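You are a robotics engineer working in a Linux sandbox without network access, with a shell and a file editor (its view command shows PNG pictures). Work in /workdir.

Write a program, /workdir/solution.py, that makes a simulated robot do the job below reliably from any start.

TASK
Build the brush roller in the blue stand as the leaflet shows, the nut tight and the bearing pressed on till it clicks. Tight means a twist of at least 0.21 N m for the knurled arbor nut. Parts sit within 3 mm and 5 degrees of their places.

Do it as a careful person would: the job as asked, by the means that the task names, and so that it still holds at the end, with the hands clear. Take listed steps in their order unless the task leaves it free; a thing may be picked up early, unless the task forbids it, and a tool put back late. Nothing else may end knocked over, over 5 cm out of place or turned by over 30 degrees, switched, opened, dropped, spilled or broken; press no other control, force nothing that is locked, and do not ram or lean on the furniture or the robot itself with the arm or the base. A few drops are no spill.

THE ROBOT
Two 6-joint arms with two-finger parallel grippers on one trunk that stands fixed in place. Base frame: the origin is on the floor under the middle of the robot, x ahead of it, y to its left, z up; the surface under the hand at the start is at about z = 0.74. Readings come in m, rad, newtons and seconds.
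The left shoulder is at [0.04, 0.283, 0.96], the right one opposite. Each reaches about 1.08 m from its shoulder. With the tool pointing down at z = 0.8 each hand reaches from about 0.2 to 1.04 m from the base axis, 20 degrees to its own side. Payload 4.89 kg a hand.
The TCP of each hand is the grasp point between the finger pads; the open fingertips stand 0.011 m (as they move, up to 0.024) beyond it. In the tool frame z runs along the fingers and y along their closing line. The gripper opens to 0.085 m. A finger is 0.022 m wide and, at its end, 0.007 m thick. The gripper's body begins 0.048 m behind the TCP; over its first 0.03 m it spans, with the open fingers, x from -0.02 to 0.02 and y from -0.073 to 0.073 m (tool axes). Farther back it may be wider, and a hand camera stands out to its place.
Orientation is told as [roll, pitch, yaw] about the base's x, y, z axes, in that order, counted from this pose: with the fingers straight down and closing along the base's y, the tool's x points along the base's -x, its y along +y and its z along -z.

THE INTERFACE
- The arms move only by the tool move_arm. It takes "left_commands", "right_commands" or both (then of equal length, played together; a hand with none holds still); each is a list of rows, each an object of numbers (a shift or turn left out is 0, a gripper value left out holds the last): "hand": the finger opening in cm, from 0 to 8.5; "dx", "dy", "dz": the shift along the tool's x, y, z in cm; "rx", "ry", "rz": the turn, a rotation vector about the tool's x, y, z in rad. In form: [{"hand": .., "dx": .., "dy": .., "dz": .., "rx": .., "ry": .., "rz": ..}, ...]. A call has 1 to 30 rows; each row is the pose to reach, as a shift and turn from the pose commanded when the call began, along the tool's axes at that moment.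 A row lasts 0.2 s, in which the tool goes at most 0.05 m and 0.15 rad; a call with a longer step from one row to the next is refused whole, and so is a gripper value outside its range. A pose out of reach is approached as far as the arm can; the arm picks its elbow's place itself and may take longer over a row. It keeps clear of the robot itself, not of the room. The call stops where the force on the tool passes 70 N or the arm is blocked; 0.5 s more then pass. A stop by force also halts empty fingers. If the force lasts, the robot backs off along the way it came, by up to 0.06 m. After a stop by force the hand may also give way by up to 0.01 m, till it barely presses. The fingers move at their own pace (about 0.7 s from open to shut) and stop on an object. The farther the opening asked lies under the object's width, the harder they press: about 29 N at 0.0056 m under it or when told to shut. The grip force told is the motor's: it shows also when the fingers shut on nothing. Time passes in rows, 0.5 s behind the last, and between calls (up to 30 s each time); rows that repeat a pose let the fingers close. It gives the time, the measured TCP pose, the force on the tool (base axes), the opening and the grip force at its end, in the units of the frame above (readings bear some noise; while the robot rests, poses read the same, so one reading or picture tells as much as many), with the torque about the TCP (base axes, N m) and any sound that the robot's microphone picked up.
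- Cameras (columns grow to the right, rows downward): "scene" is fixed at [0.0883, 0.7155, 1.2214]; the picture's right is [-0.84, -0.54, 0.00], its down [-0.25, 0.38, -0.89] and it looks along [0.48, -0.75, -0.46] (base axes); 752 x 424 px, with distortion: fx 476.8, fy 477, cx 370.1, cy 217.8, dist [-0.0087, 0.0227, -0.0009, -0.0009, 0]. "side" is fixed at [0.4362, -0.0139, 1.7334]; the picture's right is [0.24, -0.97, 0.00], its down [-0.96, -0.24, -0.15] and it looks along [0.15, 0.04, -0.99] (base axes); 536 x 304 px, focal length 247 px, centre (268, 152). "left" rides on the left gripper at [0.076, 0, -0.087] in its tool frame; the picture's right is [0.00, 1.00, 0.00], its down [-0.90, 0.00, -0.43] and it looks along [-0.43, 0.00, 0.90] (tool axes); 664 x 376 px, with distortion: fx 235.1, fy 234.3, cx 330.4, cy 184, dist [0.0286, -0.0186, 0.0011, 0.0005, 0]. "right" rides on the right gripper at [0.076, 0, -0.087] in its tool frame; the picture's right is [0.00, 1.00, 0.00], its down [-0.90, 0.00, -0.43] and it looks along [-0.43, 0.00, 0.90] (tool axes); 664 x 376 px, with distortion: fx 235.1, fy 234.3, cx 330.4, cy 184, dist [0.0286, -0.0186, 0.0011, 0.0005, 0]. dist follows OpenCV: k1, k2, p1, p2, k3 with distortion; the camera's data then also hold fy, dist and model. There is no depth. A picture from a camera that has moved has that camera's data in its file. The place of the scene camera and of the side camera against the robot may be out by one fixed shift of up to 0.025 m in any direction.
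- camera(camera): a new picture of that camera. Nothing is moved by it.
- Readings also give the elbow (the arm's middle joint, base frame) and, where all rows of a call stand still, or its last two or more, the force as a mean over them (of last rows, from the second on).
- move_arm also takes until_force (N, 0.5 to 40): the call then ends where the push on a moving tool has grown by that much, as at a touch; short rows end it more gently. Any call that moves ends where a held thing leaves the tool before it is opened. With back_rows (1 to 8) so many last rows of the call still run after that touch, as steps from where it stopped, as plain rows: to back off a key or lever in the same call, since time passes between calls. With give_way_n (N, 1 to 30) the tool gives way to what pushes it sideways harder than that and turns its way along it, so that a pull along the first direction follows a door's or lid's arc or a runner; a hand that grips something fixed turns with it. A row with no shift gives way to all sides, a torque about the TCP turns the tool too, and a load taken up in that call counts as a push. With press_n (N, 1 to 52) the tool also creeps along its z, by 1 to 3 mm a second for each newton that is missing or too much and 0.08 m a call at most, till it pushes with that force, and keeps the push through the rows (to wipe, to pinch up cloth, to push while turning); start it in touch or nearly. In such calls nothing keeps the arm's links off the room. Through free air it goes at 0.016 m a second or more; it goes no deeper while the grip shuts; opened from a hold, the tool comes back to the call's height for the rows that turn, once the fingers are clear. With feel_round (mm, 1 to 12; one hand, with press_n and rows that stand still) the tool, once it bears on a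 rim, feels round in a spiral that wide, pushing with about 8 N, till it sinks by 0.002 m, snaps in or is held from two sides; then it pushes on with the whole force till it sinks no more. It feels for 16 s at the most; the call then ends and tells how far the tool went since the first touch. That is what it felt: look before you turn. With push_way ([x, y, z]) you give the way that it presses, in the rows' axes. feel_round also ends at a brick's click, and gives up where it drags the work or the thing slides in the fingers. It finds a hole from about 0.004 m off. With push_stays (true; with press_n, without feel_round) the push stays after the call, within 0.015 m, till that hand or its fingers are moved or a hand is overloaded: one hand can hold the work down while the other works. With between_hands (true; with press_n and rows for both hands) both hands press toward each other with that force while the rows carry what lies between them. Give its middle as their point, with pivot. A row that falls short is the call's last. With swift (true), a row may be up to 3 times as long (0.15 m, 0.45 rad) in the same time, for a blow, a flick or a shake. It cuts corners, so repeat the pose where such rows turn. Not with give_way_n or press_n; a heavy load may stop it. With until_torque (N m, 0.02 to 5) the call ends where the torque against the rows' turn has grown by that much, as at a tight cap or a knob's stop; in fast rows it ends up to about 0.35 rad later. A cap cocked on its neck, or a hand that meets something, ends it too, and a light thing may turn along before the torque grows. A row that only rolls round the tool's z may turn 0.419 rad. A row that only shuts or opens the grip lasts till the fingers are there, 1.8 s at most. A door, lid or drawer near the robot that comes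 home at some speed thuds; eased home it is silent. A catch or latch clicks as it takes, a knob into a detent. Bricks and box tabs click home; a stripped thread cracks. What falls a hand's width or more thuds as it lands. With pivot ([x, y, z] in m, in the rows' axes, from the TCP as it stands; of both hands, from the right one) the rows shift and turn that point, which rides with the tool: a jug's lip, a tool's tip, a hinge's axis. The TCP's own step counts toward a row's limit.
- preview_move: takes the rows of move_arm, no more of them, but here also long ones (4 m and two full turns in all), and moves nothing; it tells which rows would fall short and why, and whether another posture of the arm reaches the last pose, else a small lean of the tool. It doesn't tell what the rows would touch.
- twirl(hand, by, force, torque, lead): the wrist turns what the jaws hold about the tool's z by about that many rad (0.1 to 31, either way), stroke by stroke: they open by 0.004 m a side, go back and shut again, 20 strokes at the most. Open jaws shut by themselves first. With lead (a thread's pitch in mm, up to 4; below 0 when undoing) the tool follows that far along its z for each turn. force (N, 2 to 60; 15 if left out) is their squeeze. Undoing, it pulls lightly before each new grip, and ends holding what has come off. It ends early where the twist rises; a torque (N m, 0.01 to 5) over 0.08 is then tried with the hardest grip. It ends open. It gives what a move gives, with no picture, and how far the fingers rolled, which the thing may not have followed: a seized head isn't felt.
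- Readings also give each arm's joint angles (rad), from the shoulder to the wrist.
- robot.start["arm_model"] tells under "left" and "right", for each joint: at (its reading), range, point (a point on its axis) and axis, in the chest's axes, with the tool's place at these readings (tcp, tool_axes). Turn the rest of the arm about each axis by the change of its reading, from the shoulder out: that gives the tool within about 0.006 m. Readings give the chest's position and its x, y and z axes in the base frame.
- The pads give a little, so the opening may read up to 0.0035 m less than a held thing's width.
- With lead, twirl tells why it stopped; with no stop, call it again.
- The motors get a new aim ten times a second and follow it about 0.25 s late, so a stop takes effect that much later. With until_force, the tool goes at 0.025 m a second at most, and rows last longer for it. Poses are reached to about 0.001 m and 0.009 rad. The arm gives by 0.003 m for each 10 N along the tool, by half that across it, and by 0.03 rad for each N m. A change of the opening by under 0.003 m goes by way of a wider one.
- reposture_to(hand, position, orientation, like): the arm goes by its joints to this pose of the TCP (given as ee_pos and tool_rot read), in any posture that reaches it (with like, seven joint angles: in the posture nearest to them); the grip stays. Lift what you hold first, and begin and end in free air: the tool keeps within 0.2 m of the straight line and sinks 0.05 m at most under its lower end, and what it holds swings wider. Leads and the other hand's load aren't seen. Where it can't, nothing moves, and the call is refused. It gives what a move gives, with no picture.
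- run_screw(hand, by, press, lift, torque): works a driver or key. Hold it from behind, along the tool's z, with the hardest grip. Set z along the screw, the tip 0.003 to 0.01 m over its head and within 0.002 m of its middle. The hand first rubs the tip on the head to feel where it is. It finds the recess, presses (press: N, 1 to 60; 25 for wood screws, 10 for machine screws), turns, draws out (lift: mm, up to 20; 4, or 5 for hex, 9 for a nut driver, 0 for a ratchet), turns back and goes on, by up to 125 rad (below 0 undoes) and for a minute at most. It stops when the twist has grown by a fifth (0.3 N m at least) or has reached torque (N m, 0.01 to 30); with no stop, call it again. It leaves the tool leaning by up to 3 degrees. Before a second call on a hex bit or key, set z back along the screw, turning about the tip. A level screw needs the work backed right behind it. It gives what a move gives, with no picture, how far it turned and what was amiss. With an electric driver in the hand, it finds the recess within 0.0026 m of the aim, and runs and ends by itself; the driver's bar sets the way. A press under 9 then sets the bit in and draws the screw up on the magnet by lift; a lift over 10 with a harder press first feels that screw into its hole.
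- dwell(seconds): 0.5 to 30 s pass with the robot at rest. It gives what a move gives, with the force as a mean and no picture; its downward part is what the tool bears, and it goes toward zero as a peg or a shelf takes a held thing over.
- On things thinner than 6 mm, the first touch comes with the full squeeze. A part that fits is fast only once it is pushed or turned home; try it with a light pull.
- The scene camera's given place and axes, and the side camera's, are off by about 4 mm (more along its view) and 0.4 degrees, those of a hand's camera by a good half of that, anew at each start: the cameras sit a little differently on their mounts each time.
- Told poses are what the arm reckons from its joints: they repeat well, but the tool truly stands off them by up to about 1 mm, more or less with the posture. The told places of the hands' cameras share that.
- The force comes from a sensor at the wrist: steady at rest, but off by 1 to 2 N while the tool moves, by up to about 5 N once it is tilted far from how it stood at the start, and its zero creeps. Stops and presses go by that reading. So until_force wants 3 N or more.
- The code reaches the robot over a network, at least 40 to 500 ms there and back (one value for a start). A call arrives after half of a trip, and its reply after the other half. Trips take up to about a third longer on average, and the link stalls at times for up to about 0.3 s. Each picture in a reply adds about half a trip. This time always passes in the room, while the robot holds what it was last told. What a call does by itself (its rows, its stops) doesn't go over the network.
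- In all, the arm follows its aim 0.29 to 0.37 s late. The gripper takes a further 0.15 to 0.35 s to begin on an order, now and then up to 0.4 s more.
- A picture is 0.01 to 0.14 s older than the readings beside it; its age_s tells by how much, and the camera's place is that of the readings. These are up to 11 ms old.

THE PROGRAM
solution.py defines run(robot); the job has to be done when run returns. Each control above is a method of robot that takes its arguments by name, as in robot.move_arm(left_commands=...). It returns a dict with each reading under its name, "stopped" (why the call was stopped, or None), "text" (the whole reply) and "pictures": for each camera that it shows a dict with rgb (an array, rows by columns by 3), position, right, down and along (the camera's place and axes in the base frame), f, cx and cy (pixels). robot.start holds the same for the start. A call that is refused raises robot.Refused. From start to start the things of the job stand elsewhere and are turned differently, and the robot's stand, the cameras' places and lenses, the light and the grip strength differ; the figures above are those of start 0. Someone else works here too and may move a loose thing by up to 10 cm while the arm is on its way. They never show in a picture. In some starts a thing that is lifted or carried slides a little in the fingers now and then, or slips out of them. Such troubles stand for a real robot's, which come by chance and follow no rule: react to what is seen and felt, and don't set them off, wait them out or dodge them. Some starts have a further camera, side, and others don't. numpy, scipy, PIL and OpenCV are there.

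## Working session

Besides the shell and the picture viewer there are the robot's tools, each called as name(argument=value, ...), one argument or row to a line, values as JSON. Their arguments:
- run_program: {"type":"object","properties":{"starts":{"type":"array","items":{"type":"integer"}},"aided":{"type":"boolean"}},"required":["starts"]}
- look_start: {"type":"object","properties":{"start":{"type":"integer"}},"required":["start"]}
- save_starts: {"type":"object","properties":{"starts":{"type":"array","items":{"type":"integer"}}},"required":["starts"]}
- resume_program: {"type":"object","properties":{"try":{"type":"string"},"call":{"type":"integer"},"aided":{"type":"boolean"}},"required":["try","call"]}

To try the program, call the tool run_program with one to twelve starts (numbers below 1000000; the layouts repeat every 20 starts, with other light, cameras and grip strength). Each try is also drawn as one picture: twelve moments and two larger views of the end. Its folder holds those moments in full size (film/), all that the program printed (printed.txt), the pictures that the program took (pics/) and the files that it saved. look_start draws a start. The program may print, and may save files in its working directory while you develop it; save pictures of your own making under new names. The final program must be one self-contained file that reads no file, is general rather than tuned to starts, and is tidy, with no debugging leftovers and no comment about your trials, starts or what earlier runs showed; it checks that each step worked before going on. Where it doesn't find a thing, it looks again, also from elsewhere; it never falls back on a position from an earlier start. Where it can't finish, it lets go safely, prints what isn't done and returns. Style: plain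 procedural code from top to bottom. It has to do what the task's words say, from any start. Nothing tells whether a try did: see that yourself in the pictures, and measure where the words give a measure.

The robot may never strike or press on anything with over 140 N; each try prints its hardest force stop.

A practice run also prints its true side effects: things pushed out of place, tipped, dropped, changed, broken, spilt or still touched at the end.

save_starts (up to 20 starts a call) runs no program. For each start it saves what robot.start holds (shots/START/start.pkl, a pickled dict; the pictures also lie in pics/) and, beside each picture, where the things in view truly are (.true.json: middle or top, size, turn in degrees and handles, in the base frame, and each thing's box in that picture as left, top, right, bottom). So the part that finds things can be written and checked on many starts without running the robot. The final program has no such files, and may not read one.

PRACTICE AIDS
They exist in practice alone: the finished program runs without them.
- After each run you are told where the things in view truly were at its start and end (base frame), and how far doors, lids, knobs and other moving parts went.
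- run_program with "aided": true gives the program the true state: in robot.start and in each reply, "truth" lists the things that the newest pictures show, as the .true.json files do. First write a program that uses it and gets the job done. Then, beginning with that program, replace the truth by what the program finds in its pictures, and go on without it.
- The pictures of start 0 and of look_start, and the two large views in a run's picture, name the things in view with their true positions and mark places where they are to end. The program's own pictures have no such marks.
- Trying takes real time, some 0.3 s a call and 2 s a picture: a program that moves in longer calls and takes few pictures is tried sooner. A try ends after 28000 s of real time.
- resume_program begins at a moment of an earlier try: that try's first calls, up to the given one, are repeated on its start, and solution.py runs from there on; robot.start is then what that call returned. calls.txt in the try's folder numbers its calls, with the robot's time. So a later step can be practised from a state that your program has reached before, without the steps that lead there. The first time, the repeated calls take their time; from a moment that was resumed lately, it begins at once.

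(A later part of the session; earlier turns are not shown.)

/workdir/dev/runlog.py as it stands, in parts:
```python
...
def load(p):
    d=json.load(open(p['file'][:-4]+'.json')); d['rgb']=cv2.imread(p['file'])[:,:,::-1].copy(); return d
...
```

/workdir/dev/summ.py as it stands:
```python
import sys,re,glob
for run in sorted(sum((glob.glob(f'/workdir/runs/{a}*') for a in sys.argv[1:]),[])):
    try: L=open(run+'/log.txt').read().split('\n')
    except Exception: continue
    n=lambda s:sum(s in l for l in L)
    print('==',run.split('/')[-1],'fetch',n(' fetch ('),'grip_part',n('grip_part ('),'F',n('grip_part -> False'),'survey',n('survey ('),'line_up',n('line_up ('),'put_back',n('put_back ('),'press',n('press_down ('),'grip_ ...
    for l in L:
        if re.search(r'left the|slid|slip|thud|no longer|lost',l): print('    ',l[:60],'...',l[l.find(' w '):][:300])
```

```bash
cd /workdir; ls runs/018_start75; tail -52 runs/018_start75/nut.txt | cut -c1-330; grep twirl runs/018_start75/log.txt | cut -c1-600
```

```text
calls.txt
film
film.png
log.txt
nut.txt
pics
printed.txt
solution.py
step hand 78 nut 101.0 arbor -93.0 Tz 0.18 w 0.0327
step hand 72 nut 101.0 arbor -93.0 Tz 0.16 w 0.0327
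step hand 67 nut 100.0 arbor -93.0 Tz 0.15 w 0.0327
step hand 62 nut 101.0 arbor -93.0 Tz 0.08 w 0.0324
step hand 57 nut 100.0 arbor -93.0 Tz 0.14 w 0.0321
step hand 52 nut 100.0 arbor -93.0 Tz 0.22 w 0.0324
step hand 47 nut 99.0 arbor -93.0 Tz 0.18 w 0.0327
step hand 41 nut 99.0 arbor -93.0 Tz 0.17 w 0.0327
step hand 36 nut 99.0 arbor -93.0 Tz 0.14 w 0.0327
step hand 31 nut 99.0 arbor -93.0 Tz 0.08 w 0.0327
step hand 25 nut 99.0 arbor -92.0 Tz 0.0 w 0.0321
regrip hand 87 nut 99.0 arbor -92.0 Tz -0.01 w 0.0324
step hand 83 nut 98.0 arbor -93.0 Tz 0.19 w 0.0321
step hand 78 nut 97.0 arbor -93.0 Tz 0.2 w 0.0324
step hand 72 nut 97.0 arbor -93.0 Tz 0.2 w 0.0327
step hand 67 nut 97.0 arbor -93.0 Tz 0.16 w 0.0327
step hand 62 nut 97.0 arbor -93.0 Tz 0.1 w 0.0327
step hand 56 nut 97.0 arbor -93.0 Tz 0.01 w 0.0324
step hand 52 nut 97.0 arbor -93.0 Tz 0.18 w 0.0321
step hand 47 nut 96.0 arbor -93.0 Tz 0.22 w 0.0324
step hand 41 nut 95.0 arbor -93.0 Tz 0.21 w 0.0327
step hand 36 nut 95.0 arbor -93.0 Tz 0.17 w 0.0327
step hand 31 nut 95.0 arbor -93.0 Tz 0.12 w 0.0327
step hand 25 nut 95.0 arbor -93.0 Tz 0.04 w 0.0324
twirl 0.25 : 0.262 strokes: 2 stopped: the twist at the wrist rose to the torque asked for hand 72 nut 98.0 arbor -89.0 Tz 0.0 w 0.0491
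twirl 0.3 : 0.628 strokes: 2 stopped: the twist at the wrist rose to the torque asked for hand 48 nut 96.0 arbor -91.0 Tz 0.0 w 0.0489
twirl 0.35 : 1.501 strokes: 2 hand 2 nut 94.0 arbor -93.0 Tz -0.01 w 0.0491
until 0.3 True hand 137 nut 93.0 arbor -92.0 Tz -0.04 w 0.0321
until 0.3 True hand 136 nut 93.0 arbor -93.0 Tz -0.01 w 0.0321
regrip hand 145 nut 93.0 arbor -92.0 Tz -0.01 w 0.0324
fast hand -84 nut 91.0 arbor -93.0 Tz 0.26 w 0.0327
regrip hand -27 nut 91.0 arbor -92.0 Tz 0.0 w 0.0327
undo hand -24 nut 95.0 arbor -89.0 Tz -0.05 w 0.0327
undo hand -20 nut 97.0 arbor -87.0 Tz -0.12 w 0.0327
undo hand -17 nut 97.0 arbor -87.0 Tz -0.07 w 0.0327
undo hand -13 nut 97.0 arbor -87.0 Tz -0.08 w 0.0324
undo hand -10 nut 97.0 arbor -87.0 Tz -0.03 w 0.0321
undo hand -6 nut 98.0 arbor -87.0 Tz -0.17 w 0.0321
undo hand -3 nut 99.0 arbor -87.0 Tz -0.2 w 0.0324
undo hand 0 nut 100.0 arbor -87.0 Tz -0.17 w 0.0324
undo hand 4 nut 100.0 arbor -87.0 Tz -0.14 w 0.0327
undo hand 7 nut 101.0 arbor -87.0 Tz -0.14 w 0.0327
undo hand 11 nut 101.0 arbor -87.0 Tz -0.12 w 0.0327
undo hand 14 nut 102.0 arbor -87.0 Tz -0.11 w 0.0327
undo hand 18 nut 102.0 arbor -87.0 Tz -0.09 w 0.0327
undo hand 21 nut 102.0 arbor -87.0 Tz -0.07 w 0.0324
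undo hand 25 nut 102.0 arbor -87.0 Tz -0.02 w 0.0321
undo hand 28 nut 103.0 arbor -87.0 Tz -0.15 w 0.0321
undo hand 31 nut 104.0 arbor -87.0 Tz -0.2 w 0.0321
undo hand 35 nut 105.0 arbor -87.0 Tz -0.17 w 0.0324
undo hand 38 nut 106.0 arbor -87.0 Tz -0.14 w 0.0327
undo hand 42 nut 107.0 arbor -87.0 Tz -0.12 w 0.0327
 553.0  #136 twirl r [599.8  50.4 930. ] [ 0.   0.  71.6] F [ 0.9 -1.  -0.6] Tz 0.0 w 49.1 0.1 {'hand': 'right', 'by': 1.5, 'torque': 0.25, 'force': 60} fingers rolled: 0.262 | strokes: 2 | stopped: the twist at the wrist rose to the torque asked for
 571.5  #140 twirl r [600.   50.7 930.2] [ 0.   0.  47.7] F [ 0.8 -0.4 -0.7] Tz 0.0 w 48.9 0.1 {'hand': 'right', 'by': 1.5, 'torque': 0.3, 'force': 60} fingers rolled: 0.628 | strokes: 2 | stopped: the twist at the wrist rose to the torque asked for
 583.4  #144 twirl r [600.1  50.5 930.1] [-0.1  0.   2. ] F [ 1.3 -0.6 -1.4] Tz -0.01 w 49.1 0.1 {'hand': 'right', 'by': 1.5, 'torque': 0.35, 'force': 60} fingers rolled: 1.501 | strokes: 2
```

```bash
cd /workdir; python3 dev/summ.py 017; grep -n "screw_nut" -A150 runs/017_start72/log.txt | cut -c1-210 | sed -n 1,110p
```

```text
== 017_start72 fetch 10 grip_part 11 F 1 survey 1 line_up 10 put_back 1 press 1 grip_arbor 1 sink 1 feel 0 nut ['0.2818'] conf ['3.923', '3.72']
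      328.6        #176 move_ r [ 500.7 -380.4  950.2] [-0.1 -0.4 ...  w 0.0 17.3  stopped in row 7 (right hand): the held thing left the tool; the commanded pose is now the measured one
== 017_start73 fetch 10 grip_part 10 F 0 survey 1 line_up 10 put_back 1 press 1 grip_arbor 1 sink 1 feel 0 nut ['0.3009'] conf ['3.398', '3.593']
      360.6        #189 move_ l [687.4 104.2 990.3] [ 0.2  0.3 -0 ...  w 0.0 19.7  heard: thud | stopped in row 7 (left hand): the held thing left the tool; the commanded pose is now the measured one
== 017_start74 fetch 13 grip_part 13 F 0 survey 1 line_up 13 put_back 4 press 0 grip_arbor 1 sink 1 feel 1 nut ['0.356'] conf ['4.055', '3.75']
      297.2        #168 move_ r [ 590.1 -210.   925.6] [ 0.1 -0.2 ...  w 0.0 25.0  stopped in row 7 (right hand): the held thing left the tool; the commanded pose is now the measured one
      317.3        #181 move_ r [ 590.2 -212.8  935.1] [-0.2 -0.2 ...  w 0.0 23.7  stopped in row 7 (right hand): the held thing left the tool; the commanded pose is now the measured one
      411.4          #232 move_ r [695.6  99.2 989. ] [-0.4 -0.1  ...  w 0.0 25.1  heard: thud | stopped in row 11 (right hand): the held thing left the tool; the commanded pose is now the measured one
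      596.6          #339 move_ r [830.3 -78.8 972.4] [ 0.  -0.1  ...  w 0.0 24.1  heard: thud | stopped in row 7 (right hand): the held thing left the tool; the commanded pose is now the measured one
== 017_start75 fetch 9 grip_part 9 F 0 survey 1 line_up 9 put_back 0 press 1 grip_arbor 1 sink 1 feel 0 nut ['0.2527'] conf ['3.833', '3.568']
== 017_start76 fetch 10 grip_part 11 F 1 survey 1 line_up 10 put_back 1 press 1 grip_arbor 1 sink 1 feel 0 nut ['0.3627'] conf ['3.481', '3.248']
      126.4        #74 move_ l [800.6 100.4 939.1] [-0.1  0.3 32. ...  w 0.0 24.3  stopped in row 7 (left hand): the held thing left the tool; the commanded pose is now the measured one
== 017_start77 fetch 11 grip_part 12 F 1 survey 1 line_up 11 put_back 2 press 0 grip_arbor 1 sink 1 feel 1 nut ['0.3082'] conf ['3.778', '3.291']
      259.7        #131 move_ r [655.4  16.2 988.9] [-0.3  0.1  0 ...  w 0.0 12.2  heard: thud | stopped in row 8 (right hand): the held thing left the tool; the commanded pose is now the measured one
      676.8          #340 move_ r [ 553.9 -348.5  940.6] [-0.1  0 ...  w 0.0 15.7  stopped in row 7 (right hand): the held thing left the tool; the commanded pose is now the measured one
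== 017_start78 fetch 9 grip_part 9 F 0 survey 1 line_up 9 put_back 0 press 0 grip_arbor 1 sink 1 feel 0 nut ['0.409'] conf ['3.77', '3.544']
== 017_start79 fetch 10 grip_part 10 F 0 survey 1 line_up 10 put_back 1 press 1 grip_arbor 1 sink 1 feel 0 nut ['0.412'] conf ['3.676', '3.705']
      349.1        #186 move_ l [644.1 149.9 989.9] [ 0.1  0.1 -0 ...  w 0.0 25.2  heard: thud | stopped in row 10 (left hand): the held thing left the tool; the commanded pose is now the measured one
== 017_start86 fetch 9 grip_part 9 F 0 survey 1 line_up 9 put_back 0 press 1 grip_arbor 1 sink 1 feel 0 nut ['0.3155'] conf ['3.414', '3.395']
== 017_start87 fetch 10 grip_part 11 F 1 survey 2 line_up 10 put_back 1 press 1 grip_arbor 1 sink 1 feel 0 nut ['0.4656'] conf ['2.948', '2.927']
      317.7        #173 move_ l [729.8 434.  930.9] [ 0.1 -0.1  1 ...  w 0.0 23.5  stopped in row 7 (left hand): the held thing left the tool; the commanded pose is now the measured one
== 017_start89 fetch 9 grip_part 10 F 1 survey 1 line_up 9 put_back 0 press 1 grip_arbor 1 sink 1 feel 0 nut ['0.418'] conf ['3.973', '3.759']
== 017_start91 fetch 10 grip_part 10 F 0 survey 2 line_up 12 put_back 1 press 1 grip_arbor 1 sink 1 feel 2 nut ['0.4533'] conf ['3.745', '3.78']
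532: 436.1    screw_nut (right 0.9038)
533- 438.3      #235 move_ r [649.7 -50.2 984.7] [ 0.   0.1 -0.2] F [ 0.4 -0.4  0.4] Tz -0.01 w 45.1 0.1  
534- 439.5      #236 move_ r [649.7 -50.2 984.8] [ 0.   0.1 -0.2] F [ 0.5 -0.1  0.3] Tz -0.01 w 45.1 0.0  
535- 441.7      #237 move_ r [649.9 -50.3 984.7] [  0.1   0.  158.7] F [ 0.3 -0.3  0.5] Tz -0.01 w 45.1 0.1  
536- 443.2      #238 move_ r [649.8 -49.5 942. ] [  0.1   0.  158.7] F [ 1.  -0.1  0.4] Tz 0.01 w 45.1 0.1  
537- 444.8      #239 move_ r [649.9 -49.6 942.1] [  0.1   0.  158.7] F [0.8 0.1 0.5] Tz 0.0 w 32.7 21.0  
538- 448.1      #240 move_ r [649.9 -49.5 940.6] [   0.1    0.  -116.1] F [0.5 0.1 0.4] Tz 0.03 w 32.7 21.3 {'until_torque': 0.1} 
539- 449.5      #241 move_ r [649.9 -49.5 940.6] [   0.1    0.  -116.2] F [ 0.5 -0.2  0.3] Tz 0.0 w 45.1 0.0  
540- 452.8      #242 move_ r [649.8 -49.6 940.5] [ -0.1  -0.1 158.4] F [ 0.7 -0.3  0.5] Tz -0.01 w 45.1 0.1  
541- 453.8      #243 move_ r [649.8 -49.5 940.4] [ -0.1  -0.2 158.4] F [ 0.1 -0.1  0.1] Tz -0.01 w 45.1 0.1  
542- 455.6      #244 move_ r [649.8 -49.6 940.5] [ -0.1  -0.1 158.4] F [ 0.7 -0.4  0.1] Tz 0.0 w 32.7 20.7  
543- 459.0      #245 move_ r [650.2 -49.7 939. ] [  -0.2   -0.2 -116.5] F [-0.9  0.   0.9] Tz 0.02 w 32.7 20.4 {'until_torque': 0.1} 
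544- 460.6      #246 move_ r [650.2 -49.8 939. ] [   0.    -0.1 -116.7] F [0.5 0.4 0.6] Tz 0.0 w 45.1 0.1  
545- 464.0      #247 move_ r [650.3 -49.8 939. ] [  0.2  -0.2 158.5] F [ 0.5 -0.1  0.8] Tz -0.02 w 45.1 0.1  
546- 465.0      #248 move_ r [650.1 -49.8 938.9] [ -0.1   0.2 158.5] F [0.3 0.4 0.4] Tz -0.03 w 45.1 0.0  
547- 467.4      #249 move_ r [650.2 -49.8 939. ] [ -0.1   0.2 158.5] F [0.5 0.5 0.6] Tz -0.02 w 32.7 21.4  
548- 470.8      #250 move_ r [650.4 -49.5 937.4] [  -0.1    0.1 -116.4] F [0.2 0.4 0.5] Tz 0.02 w 32.7 21.0 {'until_torque': 0.1} 
549- 472.4      #251 move_ r [650.3 -49.5 937.4] [  -0.1    0.1 -116.5] F [0.7 0.3 0.6] Tz -0.01 w 45.1 0.1  
550- 475.6      #252 move_ r [650.4 -49.7 937.4] [ -0.1   0.  158.5] F [ 0.7 -0.2  0.3] Tz -0.02 w 45.1 0.1  
551- 476.7      #253 move_ r [650.4 -49.6 937.4] [  0.    0.  158.4] F [ 0.2 -0.2  0.1] Tz -0.01 w 45.1 0.0  
552- 478.5      #254 move_ r [650.3 -49.7 937.4] [ -0.1   0.  158.4] F [ 0.2 -0.4  0.3] Tz 0.01 w 32.4 20.9  
553- 481.8      #255 move_ r [650.2 -49.8 936.1] [  -0.1    0.  -116.6] F [0.7 0.3 0.6] Tz 0.04 w 32.4 20.6 {'until_torque': 0.1} 
554- 483.6      #256 move_ r [650.2 -49.8 936.1] [  -0.1    0.  -116.6] F [0.6 0.  0.4] Tz 0.0 w 44.8 0.2  
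555- 487.0      #257 move_ r [650.2 -49.8 936.2] [ -0.1   0.1 158.6] F [ 0.   0.2 -0.1] Tz -0.01 w 44.8 0.1  
556- 488.0      #258 move_ r [650.2 -49.9 936. ] [ -0.1   0.  158.5] F [0.3 0.3 0.2] Tz 0.01 w 44.8 0.1  
557- 489.6      #259 move_ r [650.2 -49.9 936.1] [ -0.1   0.  158.5] F [ 0.5 -0.2  0.4] Tz 0.0 w 32.1 20.8  
558- 492.9      #260 move_ r [650.1 -49.5 934.5] [  -0.2    0.  -116.3] F [ 0.4 -0.4  0.3] Tz 0.03 w 32.1 20.6 {'until_torque': 0.1} 
559- 494.5      #261 move_ r [650.1 -49.5 934.5] [  -0.2    0.  -116.4] F [ 0.7 -0.2  0.4] Tz 0.0 w 45.6 0.0  
560- 497.8      #262 move_ r [650.1 -49.6 934.6] [  0.1  -0.1 158.7] F [ 0.7 -0.4  0.2] Tz -0.02 w 45.6 0.1  
561- 498.9      #263 move_ r [650.1 -49.6 934.6] [  0.1  -0.1 158.6] F [ 0.7 -0.4  0.3] Tz -0.02 w 45.6 0.1  
562- 500.5      #264 move_ r [650.2 -49.6 934.9] [ -0.1   0.2 158.6] F [ 0.5 -0.5  0.2] Tz -0.02 w 32.4 21.1  
563- 503.8      #265 move_ r [650.1 -49.2 933.2] [   0.     0.  -116.5] F [ 0.6 -0.1  0.8] Tz 0.02 w 32.1 21.1 {'until_torque': 0.1} 
564- 505.4      #266 move_ r [650.1 -49.2 933.3] [   0.1    0.  -116.5] F [0.6 0.  0.5] Tz 0.0 w 45.6 0.1  
565- 508.8      #267 move_ r [650.3 -49.2 932.9] [ -0.1   0.  158.6] F [1.  0.2 0.2] Tz 0.0 w 45.6 0.1  
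566- 509.9      #268 move_ r [650.3 -49.1 932.8] [ -0.1   0.  158.5] F [1.  0.  0.5] Tz -0.01 w 45.6 0.0  
567- 511.7      #269 move_ r [650.4 -49.6 933. ] [ -0.1   0.  158.5] F [-0.2 -0.5  0.5] Tz -0.02 w 32.4 20.8  
568- 514.9      #270 move_ r [650.2 -49.4 931.4] [   0.    -0.2 -116.3] F [ 1.3 -0.1  0.6] Tz 0.03 w 32.4 20.8 {'until_torque': 0.1} 
569- 516.5      #271 move_ r [650.2 -49.4 931.5] [   0.    -0.2 -116.3] F [ 1.  -0.1  0.2] Tz -0.01 w 44.8 0.1  
570- 519.8      #272 move_ r [650.4 -49.3 931.1] [  0.    0.  158.6] F [ 0.7 -0.3  0.4] Tz -0.01 w 44.8 0.0  
571- 520.8      #273 move_ r [650.4 -49.3 931.1] [  0.    0.  158.6] F [ 0.8 -0.3 -0.1] Tz -0.02 w 44.8 0.1  
572- 522.5      #274 move_ r [650.4 -49.5 931.2] [  0.    0.  158.6] F [ 0.8 -0.8  0.3] Tz -0.02 w 32.7 21.1  
573- 526.0      #275 move_ r [649.9 -49.4 929.9] [ -0.1   0.  -86.1] F [ 0.3 -0.4  0.1] Tz -0.12 w 32.1 21.3 {'until_torque': 0.1} stopped in row 12 (right hand): the torque grew by the amount asked; the comman
574- 527.6      #276 move_ r [650.  -49.4 929.9] [ -0.1   0.  -84.5] F [ 0.2 -0.1  0.5] Tz 0.0 w 45.6 0.1  
575- 530.0      #277 move_ r [650.1 -49.4 930.1] [ 0.   0.  78.5] F [1.  0.1 0.5] Tz 0.0 w 45.6 0.0  
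576- 531.1      #278 move_ r [650.  -49.4 930.1] [ 0.   0.  78.5] F [0.9 0.2 0.7] Tz 0.0 w 45.6 0.1  
577- 532.9      #279 move_ r [650.  -49.4 930.2] [ 0.1  0.  78.5] F [0.8 0.3 0.7] Tz 0.0 w 32.7 20.8  
578- 534.3      #280 move_ r [650.  -49.4 930.2] [ 0.1  0.  73.3] F [ 0.9 -0.1  0.5] Tz 0.05 w 32.7 20.5  
579- 535.8      #281 move_ r [650.  -49.4 930.2] [ 0.   0.  68.2] F [1.1 0.1 0.7] Tz 0.07 w 32.7 21.0  
580- 537.2      #282 move_ r [650.  -49.4 930.2] [ 0.   0.  63.1] F [ 0.6 -0.3  0.3] Tz 0.01 w 32.4 21.4  
581- 538.6      #283 move_ r [650.1 -49.4 930.2] [ 0.  0. 58.] F [ 0.6 -0.1  0.7] Tz 0.06 w 32.1 20.8  
582- 540.1      #284 move_ r [650.1 -49.4 930.2] [ 0.  -0.1 53. ] F [1.  0.1 0.2] Tz 0.09 w 32.1 20.8  
583- 541.5      #285 move_ r [650.2 -49.4 930.2] [ 0.  -0.1 47.8] F [ 1.1 -0.3  0.7] Tz 0.12 w 32.1 20.9  
584- 542.9      #286 move_ r [650.2 -49.3 930.1] [ 0.  -0.1 42.8] F [1.3 0.4 0.5] Tz 0.19 w 32.1 20.8  
585- 544.3      #287 move_ r [650.3 -49.3 930.1] [ 0.  -0.1 37.7] F [1.3 0.  0.6] Tz 0.2 w 32.4 20.7  
586- 545.8      #288 move_ r [650.3 -49.3 930.1] [ 0.  -0.1 32.4] F [1.3 0.1 0.2] Tz 0.19 w 32.7 21.0  
587- 547.2      #289 move_ r [650.4 -49.4 930.1] [ 0.  -0.1 27.2] F [ 1.  -0.4  0. ] Tz 0.16 w 32.7 20.9  
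588- 548.6      #290 move_ r [650.6 -49.3 930.1] [ 0.  -0.1 22. ] F [1.1 0.3 0. ] Tz 0.13 w 32.7 20.5  
589- 550.0      #291 move_ r [650.6 -49.3 930.2] [ 0.  -0.1 16.6] F [ 0.8 -0.3  0.6] Tz 0.08 w 32.7 20.9  
590- 551.5      #292 move_ r [650.2 -49.5 930.1] [ 0.  -0.1 16.6] F [ 0.7 -0.4  0.3] Tz -0.03 w 44.8 0.1  
591- 552.9      #293 move_ r [650.3 -49.4 930.1] [ 0.  -0.1 78.1] F [ 0.7 -0.1  0.6] Tz -0.01 w 44.8 0.0  
592- 553.9      #294 move_ r [650.3 -49.4 930.2] [ 0.  -0.1 78.1] F [ 0.8 -0.1  0.8] Tz -0.01 w 44.8 0.0  
593- 555.5      #295 move_ r [649.9 -49.9 929.5] [ 0.  -0.1 78.1] F [ 1.4 -0.3  0.8] Tz -0.01 w 32.7 20.7  
594- 557.0      #296 move_ r [650.  -49.9 929.5] [ 0.  -0.1 73.1] F [0.8 0.2 0.6] Tz 0.01 w 32.4 21.0  
595- 558.4      #297 move_ r [650.1 -49.7 929.5] [ 0.  -0.2 68.3] F [1.3 0.7 0.4] Tz 0.24 w 32.1 20.7  
596- 559.8      #298 move_ r [650.1 -49.7 929.5] [ 0.  -0.2 63.4] F [ 0.5 -0.1  0.7] Tz 0.24 w 32.4 20.9  
597- 561.2      #299 move_ r [650.1 -49.7 929.5] [ 0.  -0.2 57.8] F [ 1.  -0.5  0.1] Tz 0.19 w 32.7 21.0  
598- 562.7      #300 move_ r [650.1 -49.7 929.4] [ 0.  -0.2 52.9] F [ 0.8 -0.4  0.4] Tz 0.16 w 32.7 20.9  
599- 564.1      #301 move_ r [650.1 -49.7 929.4] [ 0.  -0.2 47.6] F [ 0.9 -0.4  0.7] Tz 0.12 w 32.7 20.8  
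600- 565.5      #302 move_ r [650.2 -49.7 929.5] [ 0.  -0.2 42.3] F [0.9 0.1 0.4] Tz 0.01 w 32.4 20.3  
601- 567.0      #303 move_ r [650.1 -49.8 929.5] [ 0.   0.  37.2] F [0.5 0.  0.5] Tz 0.17 w 32.1 20.9  
602- 568.4      #304 move_ r [650.2 -49.7 929.5] [ 0.   0.  32.5] F [ 0.6 -0.6  0.4] Tz 0.26 w 32.4 21.0  
603- 569.9      #305 move_ r [650.2 -49.7 929.4] [ 0.   0.  26.9] F [ 0.9 -0.1  0.6] Tz 0.2 w 32.7 20.5  
604- 571.3      #306 move_ r [650.2 -49.7 929.4] [ 0.  -0.1 21.8] F [0.4 0.4 0.3] Tz 0.16 w 32.7 21.2  
605- 572.8      #307 move_ r [650.3 -49.7 929.4] [ 0.  -0.1 16.7] F [1.  0.3 0.6] Tz 0.13 w 32.7 21.1  
606- 574.4      #308 move_ r [650.3 -49.7 929.5] [ 0.  -0.1 16.2] F [0.7 0.1 0.5] Tz -0.02 w 45.1 0.0  
607- 575.8      #309 move_ r [650.4 -49.7 929.5] [ 0.1 -0.1 78.4] F [0.9 0.2 0.4] Tz -0.03 w 45.1 0.1  
608- 576.9      #310 move_ r [650.3 -49.7 929.6] [ 0.  -0.1 78.3] F [0.9 0.4 0.6] Tz -0.04 w 45.1 0.0  
609- 578.5      #311 move_ r [649.8 -49.8 929.8] [ 0.  -0.1 78.3] F [2.1 0.3 0.8] Tz 0.02 w 32.7 20.3  
610- 579.9      #312 move_ r [650.1 -49.8 929.8] [ 0.  -0.1 73.7] F [1.2 0.1 0.2] Tz 0.1 w 32.7 20.5  
611- 581.4      #313 move_ r [650.1 -49.8 929.8] [ 0.  -0.1 68.3] F [0.6 0.  0.6] Tz 0.01 w 32.1 20.8  
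612- 582.8      #314 move_ r [650.3 -49.4 929.8] [ 0.  -0.2 63.5] F [1.7 1.9 0.4] Tz 0.25 w 32.1 20.8  
613- 584.2      #315 move_ r [649.9 -50.  929.8] [ 0.   0.  58.2] F [ 0.9 -0.1  0.5] Tz 0.22 w 32.4 20.5  
614- 585.6      #316 move_ r [649.9 -50.  929.7] [ 0.   0.  53.1] F [ 0.5 -0.2  0.5] Tz 0.17 w 32.7 21.0  
615- 587.1      #317 move_ r [649.9 -50.  929.7] [ 0.  -0.1 47.7] F [0.3 0.  0.3] Tz 0.17 w 32.7 20.9  
616- 588.5      #318 move_ r [649.9 -49.9 929.7] [ 0.  -0.1 42.6] F [ 0.5 -0.2  0.2] Tz 0.09 w 32.7 21.0  
617- 589.9      #319 move_ r [649.9 -49.9 929.7] [ 0.  -0.1 37.3] F [0.3 0.3 0.7] Tz 0.01 w 32.1 20.7  
618- 591.4      #320 move_ r [649.9 -49.9 929.8] [ 0.  -0.1 32.5] F [0.4 0.2 0.3] Tz 0.27 w 32.1 20.4  
619- 592.8      #321 move_ r [649.9 -49.8 929.7] [ 0.  -0.1 27.5] F [0.4 0.  1. ] Tz 0.25 w 32.4 21.0  
620- 594.2      #322 move_ r [650.  -49.8 929.7] [ 0.  -0.1 22.3] F [0.8 0.1 1.2] Tz 0.2 w 32.7 20.7  
621- 595.6      #323 move_ r [650.  -49.8 929.7] [ 0.  -0.1 16.8] F [0.7 0.2 0.4] Tz 0.16 w 32.7 21.0  
622: 595.6    screw_nut -> 0.2818
623- 597.3    #324 move_ r [650.  -49.8 929.7] [ 0.  -0.1 16.3] F [0.8 0.5 0.6] Tz -0.01 w 48.3 0.1  
624- 597.3    shows_on_arbor (right nut 0.9038)
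625- 598.5      #325 move_ r [649.7 -49.8 984.9] [ 0.  -0.1 16.3] F [ 1.  -0.2  0.9] Tz -0.02 w 48.3 0.0  
626- 599.5      #326 move_ r [649.8 -49.8 985.4] [ 0.  -0.1  0.1] F [1.1 0.2 0.2] Tz 0.0 w 48.3 0.1  
627- 600.8      #327 move_ r [620.3 -49.3 985.4] [0.  0.2 0. ] F [1.1 0.5 0.1] Tz -0.02 w 85.3 0.1  
628- 600.8      #328 PIC right
629- 600.8           TRUTH arbor flange [0.65, -0.05, 0.898] yaw 149.0 tilt 0 [0.893, 0.904]
630- 600.8           TRUTH steel wheel brush [0.65, -0.05, 0.819] yaw -102.0 tilt 0 [0.809, 0.83]
631- 600.8           TRUTH spacer ring [0.65, -0.05, 0.835] yaw 70.0 tilt 0 [0.83, 0.84]
632- 600.8           TRUTH brass wheel brush [0.65, -0.05, 0.851] yaw -102.0 tilt 0 [0.84, 0.861]
633- 600.8           TRUTH spacer ring [0.65, -0.05, 0.867] yaw -98.0 tilt 0 [0.861, 0.872]
634- 600.8           TRUTH nylon wheel brush [0.65, -0.05, 0.882] yaw 68.0 tilt 0 [0.872, 0.893]
635- 600.8           TRUTH knurled arbor nut [0.65, -0.05, 0.911] yaw 48.0 tilt 0 [0.904, 0.918]
636- 600.8      fit (tip [650.2 -49.7 758. ]) -> ([649.9 -49.6 758. ] R[0. 0. 0.] 4.851)
637- 600.8      fit (nut [650.2 -49.7 917.8]) -> ([650.2 -49.7 915.4] R[0. 0. 0.] 4.518)
638- 600.8      fit (nut [650.2 -49.7 928.8]) -> ([650.2 -49.7 928.9] R[0. 0. 0.] 3.018)
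639- 600.8    shows_on_arbor -> True
640- 600.8  put_on_bearing ()
641- 600.8    put_on (bearing 0.922)
```

View /workdir/start0/pics/000_scene.png

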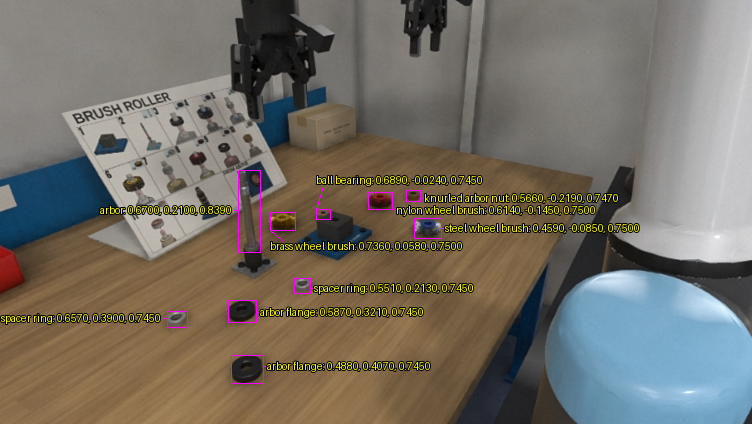

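```bash
cd /workdir; python3 dev/t_arbor2.py; ls shots | tr '\n' ' '; python3 - <<'E'
import json,glob
for s in range(20):
    fs=glob.glob(f'/workdir/shots/{s}/pics/*scene*.true.json')
    if not fs: continue
    T=json.load(open(fs[0]))
    T=T if isinstance(T,list) else T.get('things',T)
    print(s,' | '.join('%s %.2f,%.2f'%(t['name'][:14],*(t.get('centre') or t.get('middle') or t.get('top'))[:2]) for t in T))
E
```

```text
60 tilt 0.0 stand [-0.1  1.1 -1.4] 3.22 (0.56,3) [-96.8 -54.7  -3.7] 2.57 (0.30,3) | lie [-55.  98.] yaw 7 sc 0.60 opp 0.41 far 0.58 1.6 2.3s
61 tilt 93.0 stand [-33.3  66.8  76.3] 2.73 (0.36,3) [-26.4  99.4  98.3] 2.62 (0.31,3) | lie [ 0. -1.] yaw 282 sc 1.01 opp 0.89 far 0.82 1.5 2.3s
62 tilt 0.0 stand [-0.8  0.2  5. ] 2.99 (0.50,3) [-16.8  26.4  26.1] 2.31 (0.32,3) | lie [173. -52.] yaw 275 sc 0.92 opp 0.90 far 0.56 1.5 2.3s
63 tilt 0.0 stand [-0.9  0.  -2.6] 3.54 (0.70,3) [-92.4 144.4   3.2] 2.87 (0.31,3) | lie [172. -32.] yaw 94 sc 0.93 opp 0.88 far 0.84 1.5 2.3s
64 tilt 93.0 stand [-52.4 -30.   93.9] 2.49 (0.28,3) [ -8.2 -78.   85. ] 2.13 (0.32,3) | lie [0. 0.] yaw 328 sc 1.07 opp 1.05 far 0.50 1.6 2.3s
65 tilt 0.0 stand [-0.7  0.6  0.6] 2.92 (0.47,3) [-23.1  33.9  32.1] 2.54 (0.30,3) | lie [ 82. -79.] yaw 259 sc 0.55 opp 0.44 far 0.49 1.5 2.3s
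66 tilt 96.0 stand [-92.9  65.4  77.7] 2.43 (0.30,3) [-175.8  -54.1   93. ] 2.40 (0.27,3) | lie [2. 1.] yaw 341 sc 1.10 opp 0.95 far 0.96 1.5 2.3s
67 tilt 93.0 stand [-105.3   62.6   76.3] 2.49 (0.28,3) [-20.9  13.4  77.7] 2.49 (0.26,3) | lie [ 2. -1.] yaw 330 sc 0.93 opp 0.77 far 0.61 1.6 2.4s
68 tilt 0.0 stand [0.1 0.2 0.8] 3.16 (0.52,3) [-25.9  48.2   0.3] 2.20 (0.29,3) | lie [ 103. -108.] yaw 225 sc 0.53 opp 0.42 far 0.51 1.6 2.4s
69 tilt 93.0 stand [-67.  107.1  77.7] 2.56 (0.30,3) [-85.7 239.1  78.8] 2.24 (0.26,3) | lie [1. 2.] yaw 215 sc 1.05 opp 0.93 far 0.72 1.6 2.4s
70 tilt 0.0 stand [-1.1  0.6 -3.7] 3.71 (0.62,3) [  7.1 -18.8  -1. ] 2.42 (0.33,3) | lie [174.  85.] yaw 280 sc 0.80 opp 0.75 far 0.46 1.7 2.5s
71 tilt 86.0 stand [-95.6 107.6  70. ] 3.00 (0.34,3) [-22.4   4.2  69.3] 2.87 (0.30,3) | lie [2. 0.] yaw 248 sc 0.82 opp 0.80 far 0.61 1.7 2.6s
0 1 10 11 12 13 14 15 16 17 18 19 2 20 21 22 23 24 25 26 27 28 29 3 30 31 32 33 34 35 36 37 38 39 4 5 6 7 8 9 0 arbor 0.67,0.21 | arbor flange 0.59,0.32 | steel wheel br 0.46,-0.09 | spacer ring 0.55,0.21 | brass wheel br 0.74,0.06 | spacer ring 0.66,0.39 | nylon wheel br 0.61,-0.14 | arbor flange 0.49,0.41 | knurled arbor  0.57,-0.22 | ball bearing 0.69,-0.02
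1 arbor 0.72,0.26 | arbor flange 0.74,0.41 | steel wheel br 0.80,0.13 | spacer ring 0.59,0.24 | brass wheel br 0.54,-0.18 | spacer ring 0.76,0.21 | nylon wheel br 0.72,-0.24 | arbor flange 0.49,0.19 | knurled arbor  0.69,-0.08 | ball bearing 0.62,0.01
2 arbor 0.72,0.26 | arbor flange 0.75,0.04 | steel wheel br 0.73,-0.20 | spacer ring 0.82,0.50 | brass wheel br 0.59,-0.03 | spacer ring 0.81,0.18 | nylon wheel br 0.62,-0.25 | arbor flange 0.50,0.02 | knurled arbor  0.76,-0.11 | ball bearing 0.52,-0.13
3 arbor 0.67,0.21 | arbor flange 0.45,0.17 | steel wheel br 0.65,-0.22 | spacer ring 0.56,0.25 | brass wheel br 0.57,-0.12 | spacer ring 0.85,0.23 | nylon wheel br 0.53,0.14 | arbor flange 0.58,0.48 | knurled arbor  0.78,-0.09 | ball bearing 0.68,-0.09
4 arbor 0.72,0.16 | arbor flange 0.78,-0.05 | steel wheel br 0.66,-0.09 | spacer ring 0.70,0.32 | brass wheel br 0.53,-0.04 | spacer ring 0.66,0.39 | nylon wheel br 0.72,-0.35 | arbor flange 0.82,0.11 | knurled arbor  0.73,-0.20 | ball bearing 0.49,-0.24
5 arbor 0.77,0.21 | arbor flange 0.84,0.04 | steel wheel br 0.87,-0.06 | spacer ring 0.86,0.12 | brass wheel br 0.80,-0.33 | spacer ring 0.55,0.11 | nylon wheel br 0.62,-0.15 | arbor flange 0.79,0.33 | knurled arbor  0.69,-0.08 | ball bearing 0.79,-0.19
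6 arbor 0.67,0.26 | arbor flange 0.50,-0.02 | steel wheel br 0.44,-0.32 | spacer ring 0.70,0.18 | brass wheel br 0.75,0.10 | spacer ring 0.74,0.30 | nylon wheel br 0.51,-0.15 | arbor flange 0.57,0.40 | knurled arbor  0.81,-0.32 | ball bearing 0.69,-0.09 | leaflet 0.93,0.08
7 arbor 0.72,0.26 | arbor flange 0.61,0.38 | steel wheel br 0.73,0.09 | spacer ring 0.73,0.43 | brass wheel br 0.82,0.01 | spacer ring 0.82,0.29 | nylon wheel br 0.59,-0.07 | arbor flange 0.83,0.21 | knurled arbor  0.69,-0.14 | ball bearing 0.66,-0.28
8 arbor 0.67,0.21 | arbor flange 0.73,-0.03 | steel wheel br 0.48,-0.03 | spacer ring 0.65,0.42 | brass wheel br 0.64,-0.18 | spacer ring 0.81,0.06 | nylon wheel br 0.40,-0.18 | arbor flange 0.52,0.26 | knurled arbor  0.73,-0.19 | ball bearing 0.62,-0.09 | leaflet 0.98,0.08
9 arbor 0.72,0.21 | arbor flange 0.63,0.29 | steel wheel br 0.54,-0.27 | spacer ring 0.82,0.06 | brass wheel br 0.50,0.09 | spacer ring 0.58,0.23 | nylon wheel br 0.79,-0.11 | arbor flange 0.87,0.34 | knurled arbor  0.65,-0.18 | ball bearing 0.73,-0.03
10 arbor 0.72,0.11 | arbor flange 0.54,0.10 | steel wheel br 0.78,-0.20 | spacer ring 0.75,0.26 | brass wheel br 0.61,-0.18 | spacer ring 0.52,0.01 | nylon wheel br 0.56,-0.28 | arbor flange 0.76,-0.03 | knurled arbor  0.65,-0.26 | ball bearing 0.70,-0.37
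11 arbor 0.67,0.16 | arbor flange 0.70,-0.03 | steel wheel br 0.41,-0.04 | spacer ring 0.56,0.12 | brass wheel br 0.51,-0.04 | spacer ring 0.48,0.13 | nylon wheel br 0.56,-0.36 | arbor flange 0.71,0.06 | knurled arbor  0.65,-0.18 | ball bearing 0.51,-0.24
12 arbor 0.72,0.11 | arbor flange 0.56,0.18 | steel wheel br 0.70,-0.31 | spacer ring 0.84,0.04 | brass wheel br 0.80,-0.14 | spacer ring 0.71,0.29 | nylon wheel br 0.50,-0.38 | arbor flange 0.80,0.18 | knurled arbor  0.86,-0.34 | ball bearing 0.50,-0.12
13 arbor 0.72,0.26 | arbor flange 0.50,0.24 | steel wheel br 0.84,-0.06 | spacer ring 0.57,0.09 | brass wheel br 0.73,-0.06 | spacer ring 0.67,0.50 | nylon wheel br 0.70,-0.22 | arbor flange 0.60,0.32 | knurled arbor  0.81,0.09 | ball bearing 0.61,0.00
14 arbor 0.72,0.26 | arbor flange 0.54,0.13 | steel wheel br 0.81,0.13 | spacer ring 0.57,0.22 | brass wheel br 0.55,-0.01 | spacer ring 0.73,0.18 | nylon wheel br 0.59,-0.21 | arbor flange 0.63,0.43 | knurled arbor  0.77,-0.31 | ball bearing 0.83,-0.08
15 arbor 0.67,0.21 | arbor flange 0.57,0.19 | steel wheel br 0.47,0.03 | spacer ring 0.63,0.15 | brass wheel br 0.61,-0.15 | spacer ring 0.44,0.10 | nylon wheel br 0.53,-0.22 | arbor flange 0.78,0.02 | knurled arbor  0.73,-0.32 | ball bearing 0.51,-0.06
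16 arbor 0.72,0.16 | arbor flange 0.80,0.10 | steel wheel br 0.55,-0.10 | spacer ring 0.55,0.27 | brass wheel br 0.79,0.02 | spacer ring 0.60,0.16 | nylon wheel br 0.79,-0.17 | arbor flange 0.78,0.27 | knurled arbor  0.71,-0.21 | ball bearing 0.58,-0.30
17 arbor 0.67,0.21 | arbor flange 0.75,0.08 | steel wheel br 0.57,-0.16 | spacer ring 0.50,0.22 | brass wheel br 0.72,-0.21 | spacer ring 0.55,0.38 | nylon wheel br 0.74,-0.04 | arbor flange 0.47,0.05 | knurled arbor  0.48,-0.06 | ball bearing 0.55,-0.35
18 arbor 0.67,0.26 | arbor flange 0.53,0.28 | steel wheel br 0.76,0.00 | spacer ring 0.74,0.19 | brass wheel br 0.38,-0.05 | spacer ring 0.57,0.46 | nylon wheel br 0.68,-0.17 | arbor flange 0.65,0.40 | knurled arbor  0.64,-0.28 | ball bearing 0.79,-0.14 | leaflet 0.95,0.12
19 arbor 0.67,0.31 | arbor flange 0.50,0.48 | steel wheel br 0.75,-0.06 | spacer ring 0.66,0.40 | brass wheel br 0.46,-0.22 | spacer ring 0.60,0.52 | nylon wheel br 0.75,0.15 | arbor flange 0.51,0.21 | knurled arbor  0.56,-0.31 | ball bearing 0.59,0.02 | leaflet 0.96,0.21
```

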